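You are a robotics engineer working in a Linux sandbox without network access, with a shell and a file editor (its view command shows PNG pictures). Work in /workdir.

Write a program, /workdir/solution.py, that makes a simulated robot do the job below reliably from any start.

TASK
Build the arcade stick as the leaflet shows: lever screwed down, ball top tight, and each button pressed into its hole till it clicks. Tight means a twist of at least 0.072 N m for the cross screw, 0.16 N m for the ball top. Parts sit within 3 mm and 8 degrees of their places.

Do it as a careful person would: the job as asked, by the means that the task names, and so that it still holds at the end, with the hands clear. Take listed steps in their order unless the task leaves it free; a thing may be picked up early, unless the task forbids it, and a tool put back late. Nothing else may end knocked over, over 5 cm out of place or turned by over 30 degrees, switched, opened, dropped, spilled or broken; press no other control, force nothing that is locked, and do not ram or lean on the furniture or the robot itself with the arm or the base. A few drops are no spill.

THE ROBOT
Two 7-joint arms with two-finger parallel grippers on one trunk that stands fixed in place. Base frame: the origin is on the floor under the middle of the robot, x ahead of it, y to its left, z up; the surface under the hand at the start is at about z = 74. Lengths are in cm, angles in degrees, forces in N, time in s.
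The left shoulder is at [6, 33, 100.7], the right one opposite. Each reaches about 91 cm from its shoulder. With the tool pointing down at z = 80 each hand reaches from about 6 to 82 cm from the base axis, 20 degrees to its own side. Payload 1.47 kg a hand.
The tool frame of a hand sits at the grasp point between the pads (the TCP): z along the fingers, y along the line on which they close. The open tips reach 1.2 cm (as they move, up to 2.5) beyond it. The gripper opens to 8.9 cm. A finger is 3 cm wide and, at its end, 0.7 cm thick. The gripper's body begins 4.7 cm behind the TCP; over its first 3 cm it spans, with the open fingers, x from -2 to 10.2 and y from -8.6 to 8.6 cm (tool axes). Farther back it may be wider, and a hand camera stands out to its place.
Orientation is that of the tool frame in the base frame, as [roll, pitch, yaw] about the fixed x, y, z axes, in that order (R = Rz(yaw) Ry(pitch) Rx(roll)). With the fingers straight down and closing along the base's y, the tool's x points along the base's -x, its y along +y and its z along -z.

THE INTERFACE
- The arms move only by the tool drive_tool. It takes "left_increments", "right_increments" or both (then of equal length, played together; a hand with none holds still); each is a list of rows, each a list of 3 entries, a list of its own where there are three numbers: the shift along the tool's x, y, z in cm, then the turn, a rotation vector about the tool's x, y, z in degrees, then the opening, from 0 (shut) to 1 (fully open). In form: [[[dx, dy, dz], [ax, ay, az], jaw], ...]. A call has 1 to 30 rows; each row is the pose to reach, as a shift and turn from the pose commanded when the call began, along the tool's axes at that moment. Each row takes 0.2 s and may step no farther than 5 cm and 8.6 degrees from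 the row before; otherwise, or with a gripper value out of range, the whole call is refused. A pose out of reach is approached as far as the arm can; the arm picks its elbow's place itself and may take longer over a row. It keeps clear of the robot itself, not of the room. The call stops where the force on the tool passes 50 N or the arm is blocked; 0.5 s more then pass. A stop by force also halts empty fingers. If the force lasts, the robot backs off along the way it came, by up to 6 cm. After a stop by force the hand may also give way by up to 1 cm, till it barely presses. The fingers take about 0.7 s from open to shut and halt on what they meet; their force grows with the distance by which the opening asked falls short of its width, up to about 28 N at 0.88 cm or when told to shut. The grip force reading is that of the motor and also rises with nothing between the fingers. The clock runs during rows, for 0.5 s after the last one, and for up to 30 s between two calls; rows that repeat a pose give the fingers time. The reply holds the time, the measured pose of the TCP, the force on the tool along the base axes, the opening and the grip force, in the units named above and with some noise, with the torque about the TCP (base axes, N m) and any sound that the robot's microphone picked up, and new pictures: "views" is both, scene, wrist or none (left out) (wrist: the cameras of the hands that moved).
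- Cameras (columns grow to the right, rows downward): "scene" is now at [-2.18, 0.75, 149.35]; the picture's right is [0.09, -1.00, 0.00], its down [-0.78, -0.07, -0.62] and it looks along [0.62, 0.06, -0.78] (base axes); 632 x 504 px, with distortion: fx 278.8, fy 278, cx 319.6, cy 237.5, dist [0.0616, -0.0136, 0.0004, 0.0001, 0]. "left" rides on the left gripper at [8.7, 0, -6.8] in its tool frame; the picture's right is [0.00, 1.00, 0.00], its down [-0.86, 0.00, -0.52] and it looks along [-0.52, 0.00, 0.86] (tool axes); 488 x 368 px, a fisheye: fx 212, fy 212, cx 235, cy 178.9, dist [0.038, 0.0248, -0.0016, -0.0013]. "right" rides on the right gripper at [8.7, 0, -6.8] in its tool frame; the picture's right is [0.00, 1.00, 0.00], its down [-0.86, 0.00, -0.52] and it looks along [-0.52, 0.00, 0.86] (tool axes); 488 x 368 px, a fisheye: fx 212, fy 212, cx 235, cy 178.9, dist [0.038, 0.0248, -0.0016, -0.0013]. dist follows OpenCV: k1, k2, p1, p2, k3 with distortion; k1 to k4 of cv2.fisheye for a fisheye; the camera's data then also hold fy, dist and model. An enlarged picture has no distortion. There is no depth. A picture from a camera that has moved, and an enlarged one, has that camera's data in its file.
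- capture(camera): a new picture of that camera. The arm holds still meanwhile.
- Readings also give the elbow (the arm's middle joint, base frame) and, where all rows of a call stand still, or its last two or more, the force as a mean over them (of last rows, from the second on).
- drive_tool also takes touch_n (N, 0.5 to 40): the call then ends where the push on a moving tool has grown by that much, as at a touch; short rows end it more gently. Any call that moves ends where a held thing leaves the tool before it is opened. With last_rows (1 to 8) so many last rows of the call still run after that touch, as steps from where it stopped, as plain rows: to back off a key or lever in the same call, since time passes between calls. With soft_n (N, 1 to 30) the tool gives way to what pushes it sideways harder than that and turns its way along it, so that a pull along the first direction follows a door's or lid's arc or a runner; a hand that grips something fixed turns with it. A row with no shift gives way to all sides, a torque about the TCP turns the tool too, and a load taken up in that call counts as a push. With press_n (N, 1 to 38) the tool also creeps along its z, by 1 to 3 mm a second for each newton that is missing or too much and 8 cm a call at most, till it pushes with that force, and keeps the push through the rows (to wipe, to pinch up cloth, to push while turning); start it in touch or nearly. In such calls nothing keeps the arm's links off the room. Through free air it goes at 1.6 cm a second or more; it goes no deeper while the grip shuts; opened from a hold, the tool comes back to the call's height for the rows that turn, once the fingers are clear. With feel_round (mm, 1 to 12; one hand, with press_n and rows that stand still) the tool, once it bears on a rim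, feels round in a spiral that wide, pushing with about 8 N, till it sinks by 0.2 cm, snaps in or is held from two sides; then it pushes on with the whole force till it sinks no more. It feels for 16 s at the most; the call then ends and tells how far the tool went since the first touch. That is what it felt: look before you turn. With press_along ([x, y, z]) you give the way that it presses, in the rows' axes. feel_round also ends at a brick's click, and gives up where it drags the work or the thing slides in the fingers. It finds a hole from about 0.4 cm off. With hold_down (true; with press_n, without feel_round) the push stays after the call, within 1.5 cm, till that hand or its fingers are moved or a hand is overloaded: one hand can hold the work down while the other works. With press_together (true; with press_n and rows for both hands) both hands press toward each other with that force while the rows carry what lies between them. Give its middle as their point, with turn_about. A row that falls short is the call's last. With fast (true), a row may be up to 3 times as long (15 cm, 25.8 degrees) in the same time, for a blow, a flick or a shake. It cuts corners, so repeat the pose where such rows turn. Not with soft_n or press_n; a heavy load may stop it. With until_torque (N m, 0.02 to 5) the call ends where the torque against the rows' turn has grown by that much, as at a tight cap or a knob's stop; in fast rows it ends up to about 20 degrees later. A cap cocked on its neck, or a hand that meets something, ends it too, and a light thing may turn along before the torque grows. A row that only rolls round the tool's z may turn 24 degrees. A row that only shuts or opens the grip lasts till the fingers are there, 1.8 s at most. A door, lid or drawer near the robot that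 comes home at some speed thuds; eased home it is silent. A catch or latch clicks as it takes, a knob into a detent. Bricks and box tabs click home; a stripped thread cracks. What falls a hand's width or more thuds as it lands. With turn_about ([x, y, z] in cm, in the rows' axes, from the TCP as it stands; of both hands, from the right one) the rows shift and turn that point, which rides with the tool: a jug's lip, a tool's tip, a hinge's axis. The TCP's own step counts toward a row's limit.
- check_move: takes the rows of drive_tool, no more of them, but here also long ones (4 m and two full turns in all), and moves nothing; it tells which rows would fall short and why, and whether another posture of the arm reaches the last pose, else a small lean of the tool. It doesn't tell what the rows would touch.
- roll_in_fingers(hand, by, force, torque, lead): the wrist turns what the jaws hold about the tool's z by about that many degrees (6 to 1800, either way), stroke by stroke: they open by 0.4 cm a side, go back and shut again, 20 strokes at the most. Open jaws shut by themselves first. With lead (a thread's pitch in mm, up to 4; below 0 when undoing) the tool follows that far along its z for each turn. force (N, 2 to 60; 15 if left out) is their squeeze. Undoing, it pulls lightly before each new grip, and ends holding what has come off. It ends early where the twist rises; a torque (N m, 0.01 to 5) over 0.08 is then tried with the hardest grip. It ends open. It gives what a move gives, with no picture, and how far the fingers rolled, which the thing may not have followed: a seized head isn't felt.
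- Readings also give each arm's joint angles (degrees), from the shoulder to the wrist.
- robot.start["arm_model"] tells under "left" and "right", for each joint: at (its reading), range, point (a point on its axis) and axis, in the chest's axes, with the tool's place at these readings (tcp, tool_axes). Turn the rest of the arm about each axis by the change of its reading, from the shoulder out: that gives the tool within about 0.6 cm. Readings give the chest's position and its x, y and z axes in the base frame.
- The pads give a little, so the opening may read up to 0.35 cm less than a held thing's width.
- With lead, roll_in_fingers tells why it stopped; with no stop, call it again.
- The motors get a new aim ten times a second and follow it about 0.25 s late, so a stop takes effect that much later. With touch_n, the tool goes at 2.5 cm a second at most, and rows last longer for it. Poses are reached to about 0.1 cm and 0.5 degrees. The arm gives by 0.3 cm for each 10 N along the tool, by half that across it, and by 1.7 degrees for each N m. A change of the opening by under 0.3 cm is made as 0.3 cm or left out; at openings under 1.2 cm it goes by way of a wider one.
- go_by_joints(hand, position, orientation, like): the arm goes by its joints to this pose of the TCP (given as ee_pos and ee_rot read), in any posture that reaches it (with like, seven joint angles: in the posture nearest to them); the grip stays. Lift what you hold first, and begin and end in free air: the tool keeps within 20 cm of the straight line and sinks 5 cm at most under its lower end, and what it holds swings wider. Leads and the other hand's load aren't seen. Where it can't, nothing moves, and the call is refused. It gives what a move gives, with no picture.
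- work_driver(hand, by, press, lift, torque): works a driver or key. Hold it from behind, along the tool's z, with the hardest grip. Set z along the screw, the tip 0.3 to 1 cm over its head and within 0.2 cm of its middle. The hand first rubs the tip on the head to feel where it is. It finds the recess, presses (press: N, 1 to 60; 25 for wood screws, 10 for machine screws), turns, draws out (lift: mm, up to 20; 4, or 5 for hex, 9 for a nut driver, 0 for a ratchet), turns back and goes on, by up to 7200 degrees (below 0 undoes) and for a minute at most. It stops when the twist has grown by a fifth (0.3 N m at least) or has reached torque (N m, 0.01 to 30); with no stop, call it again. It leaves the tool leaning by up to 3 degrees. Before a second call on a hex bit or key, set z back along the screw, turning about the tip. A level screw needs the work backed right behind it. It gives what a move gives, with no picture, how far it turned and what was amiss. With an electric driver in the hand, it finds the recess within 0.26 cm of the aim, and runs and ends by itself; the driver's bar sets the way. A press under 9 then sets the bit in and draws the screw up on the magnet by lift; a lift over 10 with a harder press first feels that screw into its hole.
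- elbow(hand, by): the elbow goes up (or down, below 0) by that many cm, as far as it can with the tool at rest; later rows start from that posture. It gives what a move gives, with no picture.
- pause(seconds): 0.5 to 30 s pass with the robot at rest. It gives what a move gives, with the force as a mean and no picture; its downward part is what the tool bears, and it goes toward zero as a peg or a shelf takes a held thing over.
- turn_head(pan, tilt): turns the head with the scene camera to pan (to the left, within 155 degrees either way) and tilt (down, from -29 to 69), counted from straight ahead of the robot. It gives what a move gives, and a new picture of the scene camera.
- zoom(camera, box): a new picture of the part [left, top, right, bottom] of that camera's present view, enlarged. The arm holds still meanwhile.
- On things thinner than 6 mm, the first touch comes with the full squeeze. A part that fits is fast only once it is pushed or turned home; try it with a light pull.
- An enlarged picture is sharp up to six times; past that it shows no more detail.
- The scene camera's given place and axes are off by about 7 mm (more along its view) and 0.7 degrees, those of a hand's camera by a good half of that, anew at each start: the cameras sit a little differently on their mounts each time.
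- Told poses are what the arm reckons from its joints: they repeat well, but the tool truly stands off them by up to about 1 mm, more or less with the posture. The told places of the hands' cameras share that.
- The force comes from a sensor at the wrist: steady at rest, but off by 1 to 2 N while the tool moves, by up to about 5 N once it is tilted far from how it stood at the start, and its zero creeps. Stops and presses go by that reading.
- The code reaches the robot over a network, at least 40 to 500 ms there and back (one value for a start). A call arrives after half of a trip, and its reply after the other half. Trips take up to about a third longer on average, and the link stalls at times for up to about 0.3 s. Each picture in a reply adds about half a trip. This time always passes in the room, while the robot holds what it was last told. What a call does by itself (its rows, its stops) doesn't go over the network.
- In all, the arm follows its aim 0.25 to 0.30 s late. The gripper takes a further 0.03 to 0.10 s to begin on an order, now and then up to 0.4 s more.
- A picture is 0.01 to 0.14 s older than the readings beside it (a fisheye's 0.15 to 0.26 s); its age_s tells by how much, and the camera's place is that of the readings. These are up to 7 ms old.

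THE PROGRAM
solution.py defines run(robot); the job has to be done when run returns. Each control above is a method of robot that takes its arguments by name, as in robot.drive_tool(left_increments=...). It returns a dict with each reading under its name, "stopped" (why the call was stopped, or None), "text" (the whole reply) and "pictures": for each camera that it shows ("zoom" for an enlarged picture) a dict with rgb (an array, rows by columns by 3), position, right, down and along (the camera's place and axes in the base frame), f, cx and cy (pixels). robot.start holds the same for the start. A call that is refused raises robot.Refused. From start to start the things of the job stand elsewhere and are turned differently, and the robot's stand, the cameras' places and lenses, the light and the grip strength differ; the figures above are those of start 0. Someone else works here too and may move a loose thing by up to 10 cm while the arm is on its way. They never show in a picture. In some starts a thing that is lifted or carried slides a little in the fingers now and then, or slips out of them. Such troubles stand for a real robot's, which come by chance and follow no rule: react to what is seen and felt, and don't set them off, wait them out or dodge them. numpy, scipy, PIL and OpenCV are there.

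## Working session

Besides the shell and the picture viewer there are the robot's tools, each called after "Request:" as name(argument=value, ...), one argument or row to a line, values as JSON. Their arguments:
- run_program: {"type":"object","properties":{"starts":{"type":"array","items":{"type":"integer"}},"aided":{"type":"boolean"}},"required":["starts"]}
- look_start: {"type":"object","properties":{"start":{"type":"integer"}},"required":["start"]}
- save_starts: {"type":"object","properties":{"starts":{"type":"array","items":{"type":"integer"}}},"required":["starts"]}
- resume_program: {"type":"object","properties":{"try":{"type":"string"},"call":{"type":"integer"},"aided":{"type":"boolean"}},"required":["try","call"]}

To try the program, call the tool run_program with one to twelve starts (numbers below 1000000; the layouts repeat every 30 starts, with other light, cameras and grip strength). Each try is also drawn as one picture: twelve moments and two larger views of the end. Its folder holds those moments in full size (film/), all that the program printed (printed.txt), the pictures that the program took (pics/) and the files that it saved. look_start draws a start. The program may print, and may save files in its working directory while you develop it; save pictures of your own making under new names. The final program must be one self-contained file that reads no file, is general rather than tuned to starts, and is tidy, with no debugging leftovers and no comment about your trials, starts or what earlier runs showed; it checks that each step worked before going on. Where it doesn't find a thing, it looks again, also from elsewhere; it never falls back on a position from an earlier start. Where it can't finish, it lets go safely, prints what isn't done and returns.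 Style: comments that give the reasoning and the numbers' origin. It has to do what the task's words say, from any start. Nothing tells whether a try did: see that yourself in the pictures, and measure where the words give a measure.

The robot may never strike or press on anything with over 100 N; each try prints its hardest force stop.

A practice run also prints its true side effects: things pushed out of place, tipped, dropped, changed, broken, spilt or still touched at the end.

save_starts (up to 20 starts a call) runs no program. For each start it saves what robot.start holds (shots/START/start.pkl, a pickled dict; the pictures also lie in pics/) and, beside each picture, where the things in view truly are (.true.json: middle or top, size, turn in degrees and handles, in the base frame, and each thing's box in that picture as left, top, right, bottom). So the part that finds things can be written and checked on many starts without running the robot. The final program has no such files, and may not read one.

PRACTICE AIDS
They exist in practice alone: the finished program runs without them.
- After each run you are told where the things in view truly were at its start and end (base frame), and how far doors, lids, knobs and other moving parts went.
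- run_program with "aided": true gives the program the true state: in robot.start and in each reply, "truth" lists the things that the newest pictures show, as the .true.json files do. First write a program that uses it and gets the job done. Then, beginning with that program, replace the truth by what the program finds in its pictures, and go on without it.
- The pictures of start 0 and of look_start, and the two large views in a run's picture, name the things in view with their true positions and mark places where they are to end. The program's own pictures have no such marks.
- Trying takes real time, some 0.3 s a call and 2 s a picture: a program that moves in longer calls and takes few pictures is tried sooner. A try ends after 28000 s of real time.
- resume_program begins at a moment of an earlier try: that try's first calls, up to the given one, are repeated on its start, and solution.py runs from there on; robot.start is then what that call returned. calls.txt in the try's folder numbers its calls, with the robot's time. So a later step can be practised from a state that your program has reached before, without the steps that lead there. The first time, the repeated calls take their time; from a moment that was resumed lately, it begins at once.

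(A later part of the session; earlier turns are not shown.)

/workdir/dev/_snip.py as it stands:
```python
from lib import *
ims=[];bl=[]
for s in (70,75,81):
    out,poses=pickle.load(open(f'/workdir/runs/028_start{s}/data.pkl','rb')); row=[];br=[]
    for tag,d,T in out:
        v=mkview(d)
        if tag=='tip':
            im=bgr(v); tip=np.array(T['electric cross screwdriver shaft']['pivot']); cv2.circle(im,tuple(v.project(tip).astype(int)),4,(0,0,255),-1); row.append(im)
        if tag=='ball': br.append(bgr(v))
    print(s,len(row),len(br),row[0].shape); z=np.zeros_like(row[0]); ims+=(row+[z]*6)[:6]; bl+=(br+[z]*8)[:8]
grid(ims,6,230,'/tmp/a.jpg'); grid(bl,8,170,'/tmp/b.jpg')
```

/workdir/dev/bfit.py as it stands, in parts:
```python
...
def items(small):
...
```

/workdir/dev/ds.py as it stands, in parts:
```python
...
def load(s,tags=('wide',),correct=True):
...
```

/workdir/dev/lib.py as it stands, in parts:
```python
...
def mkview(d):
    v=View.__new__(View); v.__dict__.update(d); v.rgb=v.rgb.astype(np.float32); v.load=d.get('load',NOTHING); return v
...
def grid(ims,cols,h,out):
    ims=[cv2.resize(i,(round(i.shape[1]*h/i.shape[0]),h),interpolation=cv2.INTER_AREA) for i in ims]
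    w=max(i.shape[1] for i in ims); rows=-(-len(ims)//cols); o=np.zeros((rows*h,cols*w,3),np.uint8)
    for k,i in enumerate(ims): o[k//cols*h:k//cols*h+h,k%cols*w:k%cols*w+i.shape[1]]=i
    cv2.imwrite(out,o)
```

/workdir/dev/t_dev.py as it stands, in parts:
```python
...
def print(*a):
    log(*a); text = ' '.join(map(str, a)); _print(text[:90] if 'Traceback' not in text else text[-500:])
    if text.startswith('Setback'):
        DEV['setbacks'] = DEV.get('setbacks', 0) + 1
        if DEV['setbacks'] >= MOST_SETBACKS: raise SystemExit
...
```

```bash
cd /workdir/dev; cat p6_handling.py
```

```text
# ---------------------------------------------------------------- taking, carrying and setting down

class Grip:
    """A way to take a part: its `point` comes to lie at `hold` in the tool frame.

    The fingers come down from `rise` above, `opening` apart, and should then read `width`. The tool
    may have any of `facings` (counted from the part's x, each at its cost) and of `leans`.
    """

    def __init__(self, point, hold, opening, width, facings, leans=(0,), rise=4.0, costs=0.0):
        self.point, self.hold = np.array(point, float), np.array(hold, float)
        self.opening, self.width, self.facings, self.leans = opening, width, facings, leans
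        self.rise, self.costs = rise, costs

    def poses(self, origin, axes, lean):
        tools = np.array([tool_axes(bearing(axes[:, 1]) - 90 + facing, lean) for facing in self.facings])
        return origin + axes @ self.point - tools @ self.hold, tools


ALL_ROUND = range(0, 360, 15)
FAR_LEANS = (0, 15, 30, 45, 60)     # each 15 degrees add about 5 cm of reach
# Round parts are held near the pads' lowest corner, so that a leaning hand still brings them far down.
RIM_HOLD = (-0.6, 0, 2.05)
# A screw is held by its head in that very corner, where its shank can swing clear of the pads.
HEAD_HOLD = (-1.12, 0, 2.09)


def button_grip(name, leans):
    flange = 2 * BUTTON_HOLES[name][1] + 0.3
    return Grip(2.62 * UP, RIM_HOLD, flange + 1.3, flange, ALL_ROUND, leans)


# The grips by which things can be put into their places ...
FITTING_GRIPS = {
    'lever': Grip(2.75 * UP, tip_reach(PLATE_WIDTH) * UP, 5.8, PLATE_WIDTH, (90, 270), rise=6.5),
    'driver': Grip(19.6 * UP, (0, 0, 0), 6.2, DRIVER_SIDE, (90, 270), rise=8.5),
    'washer': Grip(-0.1 * UP, RIM_HOLD, 5.0, 3.7, ALL_ROUND, (0, 10, 20, 30)),
    'ball': Grip((0, 0, 0), 1.5 * UP, 5.0, 3.36, ALL_ROUND, rise=4.5),
    **{name: Grip(0.15 * UP, HEAD_HOLD, 2.2, 0.88, (0,)) for name in SCREWS},
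    **{name: button_grip(name, (0, 10, 20, 30, 40)) for name in BUTTON_HOLES}}
# ... and the freer ones by which they can be fetched to where those are possible.
ASKEW = np.arange(-45, 46, 15)
MOVING_GRIPS = {
    'lever': Grip(5.6 * UP, (-0.4, 0, 1.8), 2.6, 0.9, ALL_ROUND, FAR_LEANS),
    'washer': FITTING_GRIPS['washer'],
    'ball': Grip((0, 0, 0), (-0.2, 0, 1.9), 5.0, 3.36, ALL_ROUND, FAR_LEANS, rise=4.5),
    **{name: Grip(0.15 * UP, HEAD_HOLD, 2.4, 0.88, np.r_[ASKEW, ASKEW + 180], FAR_LEANS, costs=np.tile(np.abs(ASKEW) / 30, 2))
       for name in SCREWS},
    **{name: button_grip(name, FAR_LEANS) for name in BUTTON_HOLES}}


def merits(hand, positions, tools, width, rise, load=NOTHING, skip=()):
    """How good each of these working poses is, with the way down to it; minus infinity if it can't be had."""
    # The fingertips may be meant to touch down, so the pose itself is judged 0.45 higher.
    clear = np.minimum(hand.rate(positions + 0.45 * UP, tools, width, skip=skip),
                       hand.rate(positions + rise * UP, tools, width, load, skip) - 0.5)
    away = (positions - hand.arm.shoulder)[:, :2]
    outward = (unit(away) * unit(tools[:, :2, 0])).sum(1)
    stretch = np.maximum(np.linalg.norm(away, axis=1) - 55, 0)
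    return np.where(clear > 0.3, np.minimum(clear, 1.5) + 0.3 * outward - 0.02 * stretch, -np.inf)


class Targets:
    """Poses at any of which a part may be let go, coming down from `rise` above; each may have a bonus."""

    def __init__(self, origins, axes, rise, bonus=0.0):
        self.origins, self.axes, self.rise, self.bonus = np.broadcast_to(origins, (len(axes), 3)), axes, rise, bonus

    def merits(self, hand, held):
        return self.bonus + merits(hand, *held.tool_poses(self.origins, self.axes), held.grip.opening, self.rise,
                                   held.spheres(), [held.name])

    def approach(self, hand):
        """Carries the held part over the best of the poses, and returns that."""
        merit = self.merits(hand, hand.held)
        for k in np.argsort(-merit)[:6]:
            if merit[k] > -np.inf and hand.travel(*hand.held.tool_poses(self.origins[k] + self.rise * UP, self.axes[k])):
                return self.origins[k], self.axes[k]
        raise Failed(f'the {hand.held.name} cannot be carried to its place')


def best_way(bench, name, grip, targets):
    """The hand, lean and facing by which a part is best taken and brought to a target; None if there is none."""
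    origin, axes = bench.pose(name)
    best, way = -np.inf, None
    for hand in bench.hands:
        for lean in grip.leans:
            positions, tools = grip.poses(origin, axes, lean)
            taking = merits(hand, positions, tools, grip.opening, grip.rise, skip=[name]) - grip.costs - abs(lean) / 40
            k = taking.argmax()
            if taking[k] > -np.inf:
                held = Held(name, grip, (origin - positions[k]) @ tools[k], tools[k].T @ axes)
                merit = taking[k] + targets.merits(hand, held).max()
                if merit > best:
                    best, way = merit, (hand, lean, k)
    return way


def close_on(bench, name, grip, hand, lean, k):
    """Looks at a thing once more, comes down round it and shuts the fingers on it."""
    def pose(rise):
        positions, tools = grip.poses(*bench.pose(name), lean)
        return positions[k] + rise * UP, tools[k]

    from_above = bench.in_sight(hand.camera.eyes(*pose(grip.rise))[None], name)[0]
    if not from_above and bench.peer(hand, name):
        bench.sight(hand, name)
    hand.opening = grip.opening
    hand.go(*pose(grip.rise))
    if from_above:
        bench.sight(hand, name, focus=pose(-2)[0] if name == 'case' else None)
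    hand.move(*pose(grip.rise - 0.5))
    # The fingers must stand on the table to get a screw; the table's height is known to 0.1.
    position, tool = pose(-0.15 if name in SCREWS else 0)
    hand.lower(position, tool, slowly=0.5 if name in SCREWS else 0.1, touch_n=3 if name in SCREWS else 5)
    if hand.position[2] - position[2] > 0.45:
        raise Failed(f'the fingers met something on the way down to the {name}')
    if abs(hand.set_opening(0) - grip.width) > 0.33:
        hand.set_opening(grip.opening)
        raise Failed(f'the fingers did not get hold of the {name}')


def take(bench, name, grip, hand, lean, k):
    close_on(bench, name, grip, hand, lean, k)
    origin, axes = bench.pose(name)
    origin, axes = hand.to_tool(origin), hand.axes.T @ axes
    origin[1] -= (origin + axes @ grip.point)[1]        # the fingers have centred it
    hand.held = Held(name, grip, origin, axes)
    bench.forget(name)
    if hand.shift(grip.rise * UP, step=1.0) or abs(hand.width - grip.width) > 0.4:
        raise Failed(f'the {name} did not come up with the hand')
    return hand


def let_go(hand, rise):
    """Opens just enough to free the part, and goes straight up."""
    hand.set_opening(hand.width + 0.9)
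    hand.held = None
    hand.shift(rise * UP, step=1.0)


def resting_places(bench, name, user):
    """Targets for a part on free spots of the table where the hand `user` can take it upright."""
    kind = KINDS[name]
    spots = np.array([(x, y, TABLE) for x in range(36, 67, 3) for y in range(-36, 37, 3)], float)
    # The taller a thing is, the more room the hand needs beside it.
    free = np.min([block.level_distance(spots) - 0.3 * (block.top - TABLE) for block in bench.room.blocks([name])], 0)
    reach = np.linalg.norm((spots - user.arm.shoulder)[:, :2], axis=1)
    bonus = np.where((free > kind.size + 1) & (reach > 33) & (reach < 62), np.minimum(free - kind.size, 7) / 3, -np.inf)
    bonus -= 0.02 * np.abs(reach - 50)
    origins, axes, bonuses = [], [], []
    for _ in range(8):
        spot, outward = spots[bonus.argmax()], bearing(spots[bonus.argmax()] - user.arm.shoulder)
        # A screw is taken facing its head, and the wrist can't face the shoulder.
        for yaw in range(-120, 121, 30) if name in SCREWS else range(0, 360, 30):
            pose = lying_screw(spot, outward + yaw) if name in SCREWS else (at_height(spot, kind.z), tipped(yaw, 0))
            for column, value in zip((origins, axes, bonuses), (*pose, bonus.max())):
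                column.append(value)
        bonus[np.linalg.norm(spots - spot, axis=1) < 8] = -np.inf
    return Targets(np.array(origins), np.array(axes), 4.0, np.array(bonuses))


def set_down(bench, hand, targets):
    held = hand.held
    origin, axes = targets.approach(hand)
    position, tool = held.tool_poses(origin - 0.3 * UP, axes)
    hand.lower(position, tool, slowly=1.6 if held.name in SCREWS else 1.0, touch_n=3)
    if hand.position[2] - position[2] > 1.7:
        hand.shift(targets.rise * UP)
        raise Failed(f'the spot for the {held.name} is not free')
    let_go(hand, held.grip.rise)
    bench.put(held.name, origin, axes)


def shunt(bench, name, user):
    """Moves a part to a free spot within the upright reach of the hand `user`."""
    targets = resting_places(bench, name, user)
    way = best_way(bench, name, MOVING_GRIPS[name], targets)
    if way is None:
        raise Failed(f'neither hand can get at the {name}')
    hand = take(bench, name, MOVING_GRIPS[name], *way)
    set_down(bench, hand, targets)
    if name in SCREWS:
        bench.inspect_screw(name, bench.middle(name))


def fetch(bench, name, targets):
    """Takes a part by its fitting grip, moving it first if that can't be done where it lies. Returns the hand."""
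    for _ in range(3):
        way = best_way(bench, name, FITTING_GRIPS[name], targets)
        if way:
            return take(bench, name, FITTING_GRIPS[name], *way)
        if name not in MOVING_GRIPS:
            break
        shunt(bench, name, bench.nearer_hand(targets.origins[0]))
    raise Failed(f'the {name} cannot be taken so that it reaches its place')


# ---------------------------------------------------------------- putting one thing into another

class Mating:
    """How a part goes in: its leading point `tip` is taken `depth` past the mouth, and is in from `enough` on.

    The mouth is looked at with the tip `up` above it and `back` from the camera, clear of the line of sight.
    """

    def __init__(self, tip, depth, enough, up, back, yaws=ALL_ROUND):
        self.tip, self.depth, self.enough, self.up, self.back, self.yaws = tip * UP, depth, enough, up, back, yaws

    def targets(self, mouth, axes):
        return Targets(mouth - self.depth * UP - self.tip, turn(np.outer(self.yaws, UP)) @ axes, self.depth + 2.5)


# Where to try after a miss, along and across the fingers: the cameras are least sure along them.
NUDGES = 0.1 * np.array([(0, 0), (0, 0), (1, 0), (-1, 0), (0, 0.8), (0, -0.8), (2, 0), (-2, 0)])


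def line_up(bench, hand, mating, mouth, aim):
    """Looks at the held part and at the mouth. Returns the tool's pose that puts the tip into the mouth."""
    held, (point, axes) = hand.held, mouth()
    _, target = mating.targets(point, axes).approach(hand)
    yaw = target @ axes.T
    bench.sight_held(hand)
    position, tool = held.tool_poses(point - mating.tip, target)
    if not hand.travel(position + mating.up * UP - mating.back * heading(bearing(tool[:, 0])), tool):
        hand.go(position + 2.5 * UP, tool)
    point, axes = aim()
    return held.tool_poses(point - mating.tip, yaw @ axes)


def insert(bench, hand, mating, mouth, aim):
    """Lowers the held part into place. mouth() gives the mouth's pose as it is known, aim() after a new look."""
    for nudge in NUDGES:
        position, tool = line_up(bench, hand, mating, mouth, aim)
        position = position + nudge @ [heading(bearing(tool[:, 0]) + a) for a in (0, 90)]
        hand.move(position + max(hand.position[2] - position[2], 0.6) * UP, tool)
        hand.move(position + 0.45 * UP, tool, step=0.7)
        hand.lower(position - mating.depth * UP, tool, slowly=mating.depth + 0.33, touch_n=4)
        if position[2] - hand.position[2] > mating.enough:
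            return
        hand.move(at_height(hand.position, position[2] + 2.5))
    raise Failed(f'the {hand.held.name} would not go in')
```

```bash
cd /workdir/dev; cat p7_steps.py
```

```text
# ---------------------------------------------------------------- bringing the case within reach

# The driver stands on the left, and with it in its hand the left arm reaches 66 from its shoulder.
# Pressing a button takes an upright hand, which reaches 72. A little is kept in hand on both.
DRIVING_REACH, PRESSING_REACH = 64.5, 69.5
DRIVER_BERTH = 14       # the hand, turning the ball, sweeps 12 round the lever

# The case is pinched between a side of the square hole and the wall next to it, 1.6 deep.
PINCHES = ([Grip((-8, y, 0), (tip_reach(FULL_OPEN) - 1.6) * UP, FULL_OPEN, 7.26, (0, 180), (0, 8)) for y in (-5.37, 5.37)]
           + [Grip((-12.12, 0, 0), (tip_reach(6.4) - 1.6) * UP, 6.4, 4.76, (90, 270), (0, 8))])


def reach_to_spare(bench, origins, axes):
    """By how much all the work on the case would lie within reach, for each of these places of it."""
    def gaps(points, place):
        return np.linalg.norm((origins[:, None] + np.array(points) @ axes.T - place)[..., :2], axis=2)

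    holes = [hole for hole, _ in BUTTON_HOLES.values()]
    nearer = np.minimum(*(gaps(holes, hand.arm.shoulder) for hand in bench.hands))
    return np.min([DRIVING_REACH - gaps(SCREW_HOLES, bench.left.arm.shoulder).max(1), PRESSING_REACH - nearer.max(1),
                   gaps([SQUARE_HOLE], bench.middle('block'))[:, 0] - DRIVER_BERTH], 0)


def best_pinch(bench, shift, skip):
    """The grip, hand, lean and facing by which the case is best slid by `shift`; None if there is none."""
    best, way = -np.inf, None
    for grip in PINCHES:
        for hand in bench.hands:
            for lean in grip.leans:
                positions, tools = grip.poses(*bench.pose('case'), lean)
                merit = np.min([merits(hand, positions + share * shift, tools, grip.opening, grip.rise, skip=['case', *skip])
                                for share in np.linspace(0, 1, 4)], 0) - lean / 8 + 0.1 * grip.width
                if merit.max() > best:
                    best, way = merit.max(), (grip, hand, lean, merit.argmax())
    return way


def plan_slide(bench):
    """The least slide that brings the case within reach, and the loose parts that lie in its way."""
    origin, axes = bench.pose('case')
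    rim = rectangle(origin, CASE_LENGTH, CASE_WIDTH, axes, 14)[:, 0]
    rim = np.vstack([rim, origin + (np.array([(1, 1), (1, -1), (-1, 1), (-1, -1)]) * [CASE_LENGTH / 2, CASE_WIDTH / 2]) @ axes[:, :2].T])
    shifts = np.array([(x, y, 0) for x in range(-30, 7) for y in range(-20, 21)], float)
    shifts = shifts[(reach_to_spare(bench, origin + shifts, axes) > 1.5) & (shifts[:, 0] + rim[:, 0].min() > 30)]
    swept = rim + np.linspace(0, 1, 12)[:, None, None, None] * shifts[:, None]
    cost, in_way = np.linalg.norm(shifts, axis=1), {}
    for name, blocks in bench.room.items():
        if name != 'case':
            gaps = np.min([block.level_distance(swept).min(2) for block in blocks], 0)
            in_way[name] = gaps.min(0) < np.minimum(2.5, gaps[0] - 0.3)
            cost = cost + np.where(in_way[name], 10 if name in MOVING_GRIPS else np.inf, 0)     # a part to move costs as much as 10 cm
    for k in np.argsort(cost)[:12]:
        names = [name for name in in_way if in_way[name][k]]
        if cost[k] < np.inf and best_pinch(bench, shifts[k], names):
            return shifts[k], names
    return None, []


def bring_case_within_reach(bench):
    for _ in range(3):
        origin, axes = bench.pose('case')
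        if reach_to_spare(bench, origin[None], axes)[0] > 0:
            return
        shift, in_way = plan_slide(bench)
        if shift is None:
            return      # the margins are generous, so the work may still go where the case is
        for name in in_way:
            bench.room['path'] = [Block(origin + share * shift, TABLE, CASE_LENGTH, CASE_WIDTH, bearing(axes[:, 0]), 1.5)
                                  for share in np.linspace(0, 1, 5)]
            try:
                shunt(bench, name, bench.nearer_hand(bench.middle(name) + bench.seat(name)[0]))
            finally:
                del bench.room['path']
        way = best_pinch(bench, shift, ())
        if way is None:
            raise Failed('the case cannot be taken hold of')
        grip, hand = way[:2]
        close_on(bench, 'case', *way)
        start = hand.position
        hand.shift(shift, step=0.7)
        origin, axes = bench.pose('case')
        bench.put('case', origin + (hand.position - start) * [1, 1, 0], axes)
        hand.set_opening(grip.opening)
        hand.shift(8 * UP * (level_gap(hand.position, hand.arm.shoulder) < 66) + 4 * UP)
        # The pinch is off the middle, so the case may have turned in it on the way.
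        bench.sight(hand, 'case', span=4, focus=bench.seat('lever')[0] + 3 * UP)


# ---------------------------------------------------------------- the leaflet's steps

def on_case(bench, hand, point):
    """The two functions that `insert` needs for a mouth at this point of the case's frame."""
    def mouth():
        origin, axes = bench.pose('case')
        return origin + axes @ point, axes

    def aim():
        bench.sight(hand, 'case', focus=at_height(mouth()[0], CASE_TOP))
        return mouth()
    return mouth, aim


def fit_part(bench, name, mating, point):
    """Fetches a part and lowers it into the mouth at this point of the case. Returns the hand, still shut."""
    origin, axes = bench.pose('case')
    hand = fetch(bench, name, mating.targets(origin + axes @ point, axes))
    insert(bench, hand, mating, *on_case(bench, hand, point))
    return hand


def leave_seated(bench, hand, most):
    """Lets a part go, and checks that it has dropped to within `most` of its seat."""
    name, rise = hand.held.name, hand.held.grip.rise
    let_go(hand, rise)
    hand.set_opening(FULL_OPEN)
    if bench.height_over_seat(hand, name, most) is None:
        raise Failed(f'the {name} has not dropped into its place')
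    bench.placed.append(name)
    bench.put(name, *bench.seat(name))


def fit_lever(bench):
    # The fingertips stand out 0.25 under the plate, so the lever drops by that much.
    hand = fit_part(bench, 'lever', Mating(0, 2.75, 2.0, up=2.5, back=4, yaws=(0, 180)), SQUARE_HOLE)
    leave_seated(bench, hand, most=0.2)


def stand_screw_up(bench, hand):
    """Swings a screw from across the fingers to along them, by leaning its shank on a wall of the case.

    The head stays 0.7 above the case's edge and a shank's radius outside it, while the hand turns from
    a lean of 50 degrees to upright. The screw turns between the pads at about 4 N.
    """
    if bench.peer(hand, 'case'):
        bench.sight(hand, 'case')
    walls = [(np.array([side * CASE_LENGTH / 2, along, 0]), 90 - 90 * side) for side in (-1, 1) for along in range(-6, 7, 3)]
    walls += [(np.array([along, side * CASE_WIDTH / 2, 0]), 90 * side) for side in (-1, 1) for along in range(-12, 13, 3)]

    def pose(wall, lean, out, up):
        (point, angle), (origin, axes) = wall, bench.pose('case')
        tool = tool_axes(bearing(axes[:, 0]) + angle, lean)
        return origin + axes @ (point + out * heading(angle)) + up * UP - tool @ head, tool

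    head = hand.held.origin + hand.held.axes @ hand.held.grip.point
    merit = np.min([merits(hand, *map(np.array, zip(*(pose(wall, lean, 1.5, 0.7) for wall in walls))), hand.width, 3, skip=['case'])
                    for lean in (50, 25, 0)], 0)
    merit -= 0.01 * np.array([level_gap(pose(wall, 0, 0, 0)[0], hand.position) for wall in walls])
    wall = next((walls[k] for k in np.argsort(-merit)[:6] if merit[k] > -np.inf and hand.travel(*pose(walls[k], 50, 2.5, 3.5))), None)
    if wall is None:
        raise Failed('no wall of the case is free to stand the screw up on')
    held = hand.held

    def slant():
        return math.degrees(math.atan2(held.axes[0, 2], -held.axes[2, 2]))

    for gap in (0.25, 0.12, 0):
        head, lean = held.origin + held.axes @ held.grip.point, min(50, slant() - 15)
        hand.move(*pose(wall, lean, 1.6, 2), about=head)
        hand.move(*pose(wall, lean, 1.6, 0.7))
        hand.move(*pose(wall, lean, gap + 0.15, 0.7), step=0.3)
        hand.move(*pose(wall, 0, gap, 0.7), about=head)
        hand.move(*pose(wall, 0, 1.5, 0.7))
        hand.move(*pose(wall, 0, 1.5, 3.5))
        swing = turn([0, slant() - 10, 0])
        held.origin, held.axes = head + swing @ (held.origin - head), swing @ held.axes
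        bench.sight_held(hand)
        if slant() < 28:
            return
    raise Failed('the screw would not stand up in the fingers')


def place_screw(bench, name):
    point, (origin, axes) = SEATS[name], bench.pose('case')
    # The screw will be swung by about 75 degrees between the fingers, which the plan has to allow for.
    slanted = np.array([tipped(yaw, 75) for yaw in ALL_ROUND])
    hand = fetch(bench, name, Targets(origin + axes @ point + 0.8 * UP, slanted, 3.5))
    stand_screw_up(bench, hand)
    mouth, sight_case = on_case(bench, hand, point)

    def aim():
        hole, axes = sight_case()
        view = hand.camera.look(hole, 1.5)
        _, hole, _ = search(view, PLATE_HOLE, [(hole, axes)], 0.25, 0.02)
        hole, _, share = settle([view], PLATE_HOLE, hole, axes, 0.1 * LEVEL, [], (0.05, 0.03))
        return (hole, axes) if share > LEAST_SHARE else mouth()

    insert(bench, hand, Mating(-SCREW_LENGTH, 0.75, 0.14, up=1.6, back=0.8), mouth, aim)
    leave_seated(bench, hand, most=0.9)


def drive_screw(bench, name):
    # A screw that stands loose in its hole has the top of its head 0.95 above the plate.
    mating, point = Mating(0, 0, 0, up=1.6, back=0.8, yaws=range(0, 360, 30)), SEATS[name] + 0.95 * UP
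    origin, axes = bench.pose('case')
    hand = bench.left if bench.left.held else bench.right if bench.right.held else fetch(
        bench, 'driver', mating.targets(origin + axes @ point, axes))
    for nudge in 2.5 * NUDGES[1:6]:
        position, tool = line_up(bench, hand, mating, *on_case(bench, hand, point))
        position = position + nudge @ [heading(bearing(tool[:, 0]) + a) for a in (0, 90)]
        hand.move(position + 1.2 * UP, tool)
        hand.move(position + 0.7 * UP, tool)
        # The driver's own clutch lets go at 0.3 N m or more, well over the 0.072 that are asked for.
        reply = hand.read(bench.robot.work_driver(hand=hand.name, by=7200, press=12, lift=4))
        sunk = position[2] - hand.position[2]
        hand.move(at_height(hand.position, position[2] + 2.5), tool)
        # Driven home, the head is 0.5 lower, and the bit sits 0.25 deep in it.
        if 'twist' in str(reply['stopped']) and sunk > 0.5:
            return
    raise Failed(f'the {name} could not be driven home')


def put_driver_back(bench):
    for hand in bench.hands:
        if hand.held and hand.held.name == 'driver':
            def mouth():
                origin, axes = bench.pose('block')
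                return origin + BLOCK_HEIGHT * UP, axes

            def aim():
                bench.sight(hand, 'block')
                return mouth()

            depth = TABLE + BLOCK_HEIGHT - DRIVER_TIP
            insert(bench, hand, Mating(0, depth + 0.1, depth - 0.5, up=2.5, back=2.5, yaws=(0, 180)), mouth, aim)
            pose = hand.held.pose(hand)
            let_go(hand, 7)
            bench.put('driver', *pose)


SHAFT_TOP = SEATS['lever'] + LEVER_HEIGHT * UP


def fit_washer(bench):
    # It is let go 1.3 above its seat, where leaning fingers still clear the screws' heads.
    hand = fit_part(bench, 'washer', Mating(-0.2, 2.4, 1.5, up=2, back=3), SHAFT_TOP)
    leave_seated(bench, hand, most=0.2)


def fit_ball(bench):
    # The ball's flat lies 1.6 under its middle, and the thread begins 0.45 inside that.
    hand = fit_part(bench, 'ball', Mating(-1.6, 0.7, 0.28, up=2, back=3), SHAFT_TOP)
    hand.held = None
    bench.placed.append('ball')
    bench.put('ball', *bench.seat('ball'))
    for _ in range(4):
        # 0.16 N m are asked for; the rest covers the error of the wrist's sensor.
        reply = hand.read(bench.robot.roll_in_fingers(hand=hand.name, by=1800, force=15, torque=0.25, lead=1.0))
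        if 'twist' in str(reply['stopped']):
            break
    hand.set_opening(5)
    hand.shift(4.5 * UP)
    if 'twist' not in str(reply['stopped']) or bench.height_over_seat(hand, 'ball', 0.2) is None:
        raise Failed('the ball top did not screw down')


def place_button(bench, name):
    # It is let go with the fingertips 0.9 above the case, over the caps of its neighbours.
    hand = fit_part(bench, name, Mating(0, 1.0, 0.6, up=2, back=3), BUTTON_HOLES[name][0])
    leave_seated(bench, hand, most=0.5)


def press_button(bench, name):
    cap = bench.seat(name)[0] + BUTTON_HEIGHT * UP
    tools = np.array([tool_axes(facing) for facing in ALL_ROUND])
    positions = np.tile(cap + tip_reach(0) * UP, (len(tools), 1))
    options = [(merit - 0.02 * level_gap(hand.position, cap), hand, tool)
               for hand in bench.hands for merit, tool in zip(merits(hand, positions, tools, 0, 3), tools)]
    merit, hand, tool = max(options, key=lambda option: option[0])
    if merit == -np.inf:
        raise Failed(f'the {name} button is out of reach')
    hand.opening, hand.heard = 0, ''
    hand.go(positions[0] + 3 * UP, tool)
    hand.lower(positions[0] - 0.5 * UP, tool, slowly=1.2, touch_n=4)
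    # Push fits take up to about 35 N; the arm gives 0.3 cm for 10 N, so the last steps add 4 N each.
    for force in (15, 26, 33, 38, None, None):
        if 'snap' in hand.heard or 'click' in hand.heard:
            break
        if force:
            hand.hold(6, press_n=force)
        elif hand.force[2] < 42:
            hand.shift(-0.12 * UP)
    hand.shift(3 * UP)
    if 'snap' not in hand.heard and 'click' not in hand.heard:
        raise Failed(f'the {name} button did not click')


# ---------------------------------------------------------------- the whole job

def free_hands(bench):
    """After a mishap: backs off, and puts away whatever is still held."""
    for hand in bench.hands:
        if hand.position[2] < 100:
            hand.shift(4 * UP, touch_n=10)
        if hand.held and abs(hand.width - hand.held.grip.width) > 0.5:
            hand.held = None
        if hand.held and hand.held.name == 'driver':
            put_driver_back(bench)
        elif hand.held:
            if hand.held.name in SCREWS:
                hand.held.origin, hand.held.axes = hand.held.as_taken       # set on its tip, it lies down by itself
            set_down(bench, hand, resting_places(bench, hand.held.name, hand))


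def persist(bench, step, *arguments):
    """Does a step. After a mishap it frees the hands, looks the table over again and starts the step anew."""
    mishap = None
    for _ in range(6):
        try:
            if mishap:
                try:
                    free_hands(bench)
                except Failed:
                    bench.survey()
                    free_hands(bench)
                if step != Bench.survey:
                    bench.survey()
            return step(bench, *arguments)
        except Failed as failure:
            mishap = failure
            print(f'Setback: {mishap}.')
    raise mishap


def run(robot):
    bench = Bench(robot)
    steps = [('find the parts', Bench.survey), ('bring the case within reach', bring_case_within_reach),
             ('set the lever in', fit_lever)]
    steps += [(f'set the {name} in', place_screw, name) for name in SCREWS]
    steps += [(f'drive the {name}', drive_screw, name) for name in SCREWS]
    steps += [('put the driver back', put_driver_back), ('put the washer on', fit_washer), ('screw the ball top on', fit_ball)]
    for name in BUTTON_HOLES:
        steps += [(f'set the {name} button in', place_button, name), (f'press the {name} button home', press_button, name)]
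    try:
        while steps:
            persist(bench, *steps[0][1:])
            steps.pop(0)
        print('The arcade stick is built.')
    except Failed:
        print('Not done: ' + '; '.join(step[0] for step in steps) + '.')
        try:
            free_hands(bench)
        except Failed as failure:
            print(f'Still in the hand: {failure}.')
    for hand in bench.hands:
        hand.rest()
```

```bash
cd /workdir/dev; cat t_dev.py; cat dev.sh; cat lib.py; cat r.sh; cat ed.py; cat sum.py
```

```text
# ================= dev instrumentation (never in the final file)
import pickle, time, traceback, os, functools
np.set_printoptions(precision=2, suppress=True, linewidth=170)
TRUTH = {}; DEV = dict(n=0, calls=0, bench=None, clock=0, last=None, t0=time.time())
TN = {'case':'arcade stick case','block':'tool block','rack':'screw holder','washer':'dust washer','lever':'joystick lever','ball':'ball top','driver':'electric cross screwdriver',**{n:n+' push button' for n in BUTTON_HOLES}}
TC = {'case':(0.15,0,-2.6),'block':(0,0,3.5),'rack':(0,0,1.65),'washer':(0,0,-.1),'lever':(0,0,3.7),'ball':(0,0,0),'driver':(0,0,15.3),**{n:(0,0,1.57) for n in BUTTON_HOLES},**{n:(0,0,-.48) for n in SCREWS}}
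def note(reply):
    t = reply.get('truth') or []
    t = t['things'] if isinstance(t, dict) else t
    for x in t:
        if x['name'] != 'cross screw': TRUTH[x['name']] = x
    if t: TRUTH['screws'] = [x for x in t if x['name'] == 'cross screw'] or TRUTH.get('screws', [])
    DEV['clock'] = reply.get('clock', DEV['clock'])
    return reply
def err(name, o, A):
    c = o + A @ TC[name]
    x = min(TRUTH.get('screws', []), key=lambda s: np.linalg.norm(c - s['centre']), default=None) if name in SCREWS else TRUTH.get(TN[name])
    if not x: return f'at {c}'
    s = f"err {c - x['centre']} tilt {math.degrees(math.acos(min(1, A[2,2]))):.1f}/{x.get('tilt')}"
    if name == 'driver' and 'electric cross screwdriver shaft' in TRUTH: s += f" tip {o - TRUTH['electric cross screwdriver shaft']['pivot']}"
    if KINDS[name].period and name not in SCREWS: s += f" yaw {wrap(bearing(A[:,0]) - x['yaw'], KINDS[name].period):.1f}"
    return s
_print = print
def log(*a):
    with open('log.txt', 'a') as f: _print(f"[{DEV['calls']} {DEV['clock']:.0f}s]", *a, file=f)
def print(*a):
    log(*a); text = ' '.join(map(str, a)); _print(text[:90] if 'Traceback' not in text else text[-500:])
    if text.startswith('Setback'):
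        DEV['setbacks'] = DEV.get('setbacks', 0) + 1
        if DEV['setbacks'] >= MOST_SETBACKS: raise SystemExit
MOST_SETBACKS = 3
class Spy:
    def __init__(self, robot): self._r = robot; self.start = robot.start; self.Refused = robot.Refused
    def __getattr__(self, k):
        f = getattr(self._r, k)
        def g(**kw):
            try: r = note(f(**kw))
            except self.Refused as e: log('REFUSED', k, e, kw if k == 'go_by_joints' else '', [h.joints for h in DEV['bench'].hands]); raise
            DEV['calls'] += 1
            st = r.get('stopped')
            if k in ('work_driver', 'roll_in_fingers'): log(k, '|', st, '|', r.get('heard'), r.get('turned'), '|', [l for l in r['text'].split('\n') if not l.startswith(('clock','left_','right_','chest','head','heard','stopped','turned'))])
            elif r.get('heard') or (st and 'as much as was asked' not in st): log('!!', k, st, r.get('heard'))
            return r
        return g
_settle = settle
def settle(views, solid, origin, axes, *a, **k):
    r = _settle(views, solid, origin, axes, *a, **k); DEV['last'] = (views, solid, r, origin); return r
def mark(tag):
    views, solid, (o, A, q), o0 = DEV['last']
    for v in views[:2]:
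        im = np.ascontiguousarray(v.rgb.astype(np.uint8)[:, :, ::-1]); out, seen, _ = solid.outline(o, A, v, True)
        for p in v.project(out[seen, 0]):
            if np.abs(p).max() < 5000: cv2.circle(im, tuple(np.round(p * 16).astype(int)), 14, (0, 255, 0), -1, cv2.LINE_AA, 4)
        DEV['n'] += 1; name = f"{DEV['n']:03d}_{tag.replace(' ', '')}"
        cv2.imwrite(f'm{name}.jpg', im)
        d = dict(v.__dict__); d['rgb'] = d['rgb'].astype(np.uint8)
        pickle.dump((d, o, A, o0, dict(TRUTH)), open(f'v{name}.pkl', 'wb'))
    return f"#{DEV['n']} q {q:.2f}"
def after(owner, fname, fn):
    f = getattr(owner, fname) if owner else globals()[fname]
    @functools.wraps(f)
    def g(*a, **k):
        r = None
        try:
            r = f(*a, **k); return r
        finally:
            try: fn(r, *a, **k)
            except Exception as e: print('log error', fname, repr(e))
    setattr(owner, fname, g) if owner else globals().__setitem__(fname, g)
after(Bench, 'sight', lambda r, b, h, n, *a, **k: log(' sight', h.name[0], n, mark('sight_' + n), err(n, *DEV['last'][2][:2])))
after(Bench, 'sight_held', lambda r, b, h: log(' held', h.held.name, mark('held_' + h.held.name), 'hold', h.held.origin + h.held.axes @ h.held.grip.point, 'z', h.held.axes[:, 2], err(h.held.name, *DEV['last'][2][:2])))
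after(Bench, 'height_over_seat', lambda r, b, h, n, m: log(' seat', n, r if r is None else round(r, 2), mark('seat_' + n), err(n, *DEV['last'][2][:2])))
after(Bench, 'inspect_screw', lambda r, b, n, p: log(' screw', p, n in b.poses, *((mark('screw'), err(n, *DEV['last'][2][:2])) if n in b.poses else ())))
def _surveyed(r, b):
    bad = []
    for n in KINDS:
        x = TRUTH.get(TN.get(n))
        if n not in b.poses: bad.append(n + ' MISSING')
        elif x and level_gap(b.poses[n][0], x['centre']) > .7: bad.append(n + ' ' + err(n, *b.poses[n]))
    log(' survey', bad)
after(Bench, 'survey', _surveyed)
after(None, 'close_on', lambda r, b, n, g, h, lean, k: log(' grip', n, h.name[0], 'lean', lean, 'reach', round(level_gap(h.position, h.arm.shoulder)), 'w', h.width, 'at', h.position))
after(None, 'plan_slide', lambda r, b: log(' slide', r))
after(None, 'set_down', lambda r, b, h, t: log(' set down', h.position))
after(Hand, 'lower', lambda r, h, p, A, **k: (r or h.held) and log('  lower', 'touch' if r else 'free', 'off', h.position - p, 'F', h.force))
def _rested(r, h):
    if not r:
        log(' REST FAILED', h.name, h.joints, h.position)
        pickle.dump((h.name, h.joints, h.position, h.axes, h.width, h.opening, {k: [b.__dict__ for b in v] for k, v in h.room.items()}), open(f"rest{DEV['calls']}.pkl", 'wb'))
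after(Hand, 'rest', _rested)
_persist = persist
def persist(bench, step, *a):
    DEV['bench'] = bench
    log('STEP', step.__name__, *a, f"(real {time.time() - DEV['t0']:.0f})")
    state = dict(poses=bench.poses, room={k: [b.__dict__ for b in v] for k, v in bench.room.items() if k == 'leaflet'}, placed=bench.placed, surveys=bench.surveys, calls=DEV['calls'],
                 hands=[(h.opening, h.camera.error, h.camera.mount, h.held and (h.held.name, h.held.origin, h.held.axes)) for h in bench.hands],
                 start={k: v for k, v in bench.robot.start.items() if k in ('arm_model', 'chest position')},
                 lens={k: {a: (b if a != 'rgb' else np.zeros(b.shape[:2] + (0,))) for a, b in p.items()} for k, p in bench.robot.start['pictures'].items()})
    DEV['step'] = DEV.get('step', -1) + 1
    pickle.dump(state, open(f"s{DEV['step']:02d}.pkl", 'wb'))
    if DEV['step'] < RESUME[0]: return
    if DEV['step'] >= STOP_AT: raise SystemExit
    return _persist(bench, step, *a)
RESUME = (0, None); STOP_AT = 99
_run = run; _init = Bench.__init__
def _revive(self, robot):
    st = RESUME[1]
    if st:
        now = robot.pause(seconds=.5); robot.start = {**now, **st['start'], 'pictures': st['lens']}; DEV['calls'] = st['calls'] + 1
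    _init(self, robot)
    if st:
        self.placed, self.surveys = st['placed'], st['surveys']
        for n, p in st['poses'].items(): self.put(n, *p)
        self.room['leaflet'] = [Block.__new__(Block) for d in st['room']['leaflet']]
        for b, d in zip(self.room['leaflet'], st['room']['leaflet']): b.__dict__.update(d)
        for h, (op, e, m, held) in zip(self.hands, st['hands']):
            h.opening, h.camera.error, h.camera.mount = op, e, m
            h.held = held and Held(held[0], FITTING_GRIPS[held[0]], *held[1:])
Bench.__init__ = _revive
def run(robot):
    note(robot.start)
    try: _run(Spy(robot))
    except SystemExit: pass
    except Exception: print(traceback.format_exc())
    log('END', f"real {time.time() - DEV['t0']:.0f}")
#!/bin/bash
# dev.sh [run_dir step [stop]] -> solution.py with instrumentation; prints the call to resume from
cd /workdir/dev; cat p?_*.py t_dev.py > /workdir/solution.py
if [ -n "$1" ]; then python3 - "$@" <<'P'
import sys,pickle,base64,glob
d=glob.glob(f'/workdir/runs/{sys.argv[1]}*')[0]; k=int(sys.argv[2]); b=open(f'{d}/s{k:02d}.pkl','rb').read()
open('/workdir/solution.py','a').write(f"import base64\nRESUME=({k},pickle.loads(base64.b64decode({base64.b64encode(b)!r})))\nSTOP_AT={sys.argv[3] if len(sys.argv)>3 else 99}\n")
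print(d,'call',pickle.loads(b)['calls'])
P
fi
[ -f extra.py ] && cat extra.py >> /workdir/solution.py
python3 -m py_compile /workdir/solution.py && python3 -m pyflakes /workdir/solution.py 2>/dev/null | grep undefined; echo built
import pickle, sys, glob, os
_src=''.join(open('/workdir/dev/'+f).read() for f in sorted(os.listdir('/workdir/dev')) if f[0]=='p' and f[1].isdigit() and f.endswith('.py'))
exec(compile(_src,'parts','exec'))
from mont import mont
np.set_printoptions(precision=3,suppress=True,linewidth=170)
def draw(view,outline,seen=None,im=None,col=(0,255,0)):
    im=np.ascontiguousarray(view.rgb.astype(np.uint8)[:,:,::-1]) if im is None else im
    u=view.project(outline[:,0] if outline.ndim==3 else outline)
    for k,p in enumerate(u):
        if np.abs(p).max()<5000 and (seen is None or seen[k]): cv2.circle(im,tuple(np.round(p*16).astype(int)),12,col,-1,cv2.LINE_AA,4)
    return im
def loadview(f):
    d,*rest=pickle.load(open(f,'rb')); v=View.__new__(View); v.__dict__.update(d); return (v,*rest)
def mkview(d):
    v=View.__new__(View); v.__dict__.update(d); v.rgb=v.rgb.astype(np.float32); v.load=d.get('load',NOTHING); return v
def bgr(v): return np.ascontiguousarray(np.clip(v.rgb,0,255).astype(np.uint8)[:,:,::-1])
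def grid(ims,cols,h,out):
    ims=[cv2.resize(i,(round(i.shape[1]*h/i.shape[0]),h),interpolation=cv2.INTER_AREA) for i in ims]
    w=max(i.shape[1] for i in ims); rows=-(-len(ims)//cols); o=np.zeros((rows*h,cols*w,3),np.uint8)
    for k,i in enumerate(ims): o[k//cols*h:k//cols*h+h,k%cols*w:k%cols*w+i.shape[1]]=i
    cv2.imwrite(out,o)
#!/bin/bash
# run a snippet from stdin with lib loaded
cd /workdir/dev; (echo "from lib import *"; cat) > _snip.py; python3 _snip.py
def sub(f,a,b,n=1):
    s=open(f).read(); assert s.count(a)>=1,(f,a); open(f,'w').write(s.replace(a,b) if n==0 else s.replace(a,b,n))
def between(f,a,b,new):
    s=open(f).read(); i=s.index(a); j=s.index(b,i) if b else len(s); open(f,'w').write(s[:i]+new+s[j:])
import sys,glob,re,collections
import numpy as np
Q=collections.defaultdict(list); 
for d in sorted(glob.glob(f'/workdir/runs/{sys.argv[1]}*')):
    L=open(d+'/log.txt').read().split('\n'); out=[]; step=''; tries=0
    def flush():
        if tries>2 or (tries>1 and 'drive' in step): out.append(f'{step}x{tries}')
    for l in L:
        m=re.search(r'STEP (\S+) ?(.*?) ?\(real',l)
        if m: flush(); step=m[1].replace('place_','').replace('_button','').replace('fit_','')+(':'+m[2].split()[0] if m[2] else ''); tries=-1 if 'place_screw' in l else 0
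        if ' held ' in l and '#' in l: tries+=1
        m=re.search(r'\] +(sight [lr]|held|seat) (.*?) (?:\S+ )?#\d+ q (\S+)',l)
        if m:
            n=m[2]; n='screw' if 'screw' in n or n in('first','second') else 'button' if n.split()[0] in 'white grey red yellow green blue orange pink'.split() else n
            Q[m[1].split()[0]+' '+n].append(float(m[3]))
        if re.search(r'Setback|REFUSED|REST FAILED|Traceback|Not done|is built|MISSING|survey \[.[a-z]',l) or ('!!' in l and 'None snap' not in l): flush(); tries=0; out.append('\n   '+l[:150])
    print(d.split('/')[-1],L[-2],' '.join(out))
if len(sys.argv)>2:
    for k,v in sorted(Q.items()): print(f'{k}: n{len(v)} {np.sort(v)[:3]} med {np.median(v):.2f}',end=' | ')
```

```bash
cd /workdir; ls runs; ls runs/028_start75 | head -30; cat runs/028_start75/log.txt | cut -c1-220 | head -70
```

```text
003_start1
004_start1
005_start1
006_start0
006_start2
007_start12
008_start12
009_start12
010_start10
011_start0
012_start1
013_start1
014_start1
015_start1
016_start1
017_start1
018_start1
019_start1
020_start1
021_start1
022_start1
023_start30
023_start31
023_start32
023_start33
023_start34
023_start35
024_start36
024_start37
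024_start38
024_start39
024_start40
024_start41
024_start42
024_start43
024_start44
024_start45
024_start46
024_start47
025_start61
026_start61
026_start64
026_start71
026_start72
027_start61
027_start62
027_start63
027_start65
027_start66
027_start67
028_start70
028_start75
028_start81
calls.txt
data.pkl
film
film.png
log.txt
m001_sight_driver.jpg
m002_screw.jpg
m003_screw.jpg
m004_screw.jpg
m005_screw.jpg
m006_sight_driver.jpg
m007_held_driver.jpg
m008_sight_block.jpg
pics
printed.txt
solution.py
v001_sight_driver.pkl
v002_screw.pkl
v003_screw.pkl
v004_screw.pkl
v005_screw.pkl
v006_sight_driver.pkl
v007_held_driver.pkl
v008_sight_block.pkl
[79 148s]  sight l driver #1 q 0.81 err [-0.01  0.04  0.02] tilt 0.0/0 tip [-0.11  0.04  0.02] yaw -0.3
[86 171s]  screw [60.7  20.04 74.35] True #3 q 0.52 err [ 0.04 -0.04  0.14] tilt 80.0/80
[92 185s]  screw [56.9  14.44 74.35] True #5 q 0.50 err [-0.01 -0.09  0.07] tilt 80.0/79
[92 185s]  survey ['red err [29.26 84.06 -0.03] tilt 0.0/0', 'ball err [-29.24 -84.09   0.06] tilt 0.0/118']
[124 245s]  sight l driver #6 q 0.79 err [0.01 0.03 0.08] tilt 0.0/0 tip [-0.09  0.03  0.08] yaw -0.1
[127 252s]  grip driver l lean 0 reach 48 w 4.2 at [54.2  31.52 94.29]
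[132 258s] the driver cannot be carried to its place
[132 258s] the driver cannot be carried to its place
[132 258s] the driver cannot be carried to its place
[145 272s]  held driver #7 q 0.76 hold [0.03 0.02 0.  ] z [-0.01  0.   -1.  ] err [0.01 0.02 0.11] tilt 0.4/0 tip [ 0.01 -0.02  0.11] yaw -0.6
[148 275s]  sight l block #8 q 1.00 err [ 0.01 -0.02  0.02] tilt 0.0/0 yaw -0.1
[152 291s]   lower touch off [0.02 0.01 0.16] F [-0.4 -0.2 -3.1]
[154 295s] END real 227
```

```bash
cd /workdir/dev; ./r.sh <<'E'
D,poses=pickle.load(open('/workdir/runs/028_start70/data.pkl','rb'))
print([t for t,_,_ in D])
T=[x for x in D if x[0]=='tip'][1][2]
for k,v in T.items():
    if 'driver' in k: print(k,v)
ims=[]
for s in (70,81):
    D,poses=pickle.load(open(f'/workdir/runs/028_start{s}/data.pkl','rb'))
    b=[x for x in D if x[0]=='body'][1]; t=[x for x in D if x[0]=='tip'][1]
    print(b[1]['rgb'].shape,b[1]['f'],t[1]['f'])
    ims+=[bgr(mkview(b[1])),bgr(mkview(t[1]))]
grid(ims,2,520,'/tmp/a.jpg')
E
```

```text
['ball', 'ball', 'ball', 'ball', 'ball', 'ball', 'ball', 'tip', 'body', 'tip', 'body', 'tip', 'body', 'tip', 'body', 'tip', 'body']
electric cross screwdriver {'name': 'electric cross screwdriver', 'centre': [59.0, 0.9, 97.8], 'size': [4.2, 4.2, 13.4], 'yaw': -109.0, 'tilt': 1, 'foot_top_z': [91.1, 104.6]}
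electric cross screwdriver shaft {'name': 'electric cross screwdriver shaft', 'centre': [59.1, 0.9, 87.5], 'moves': 'turns', 'axis': [-0.01, 0.0, 1.0], 'pivot': [59.2, 0.9, 82.5], 'now': -0.0, 'shut_open': [0.0, 360.0]}
(488, 488, 3) 275.8 1742.6
(488, 488, 3) 275.9 1746.2
```

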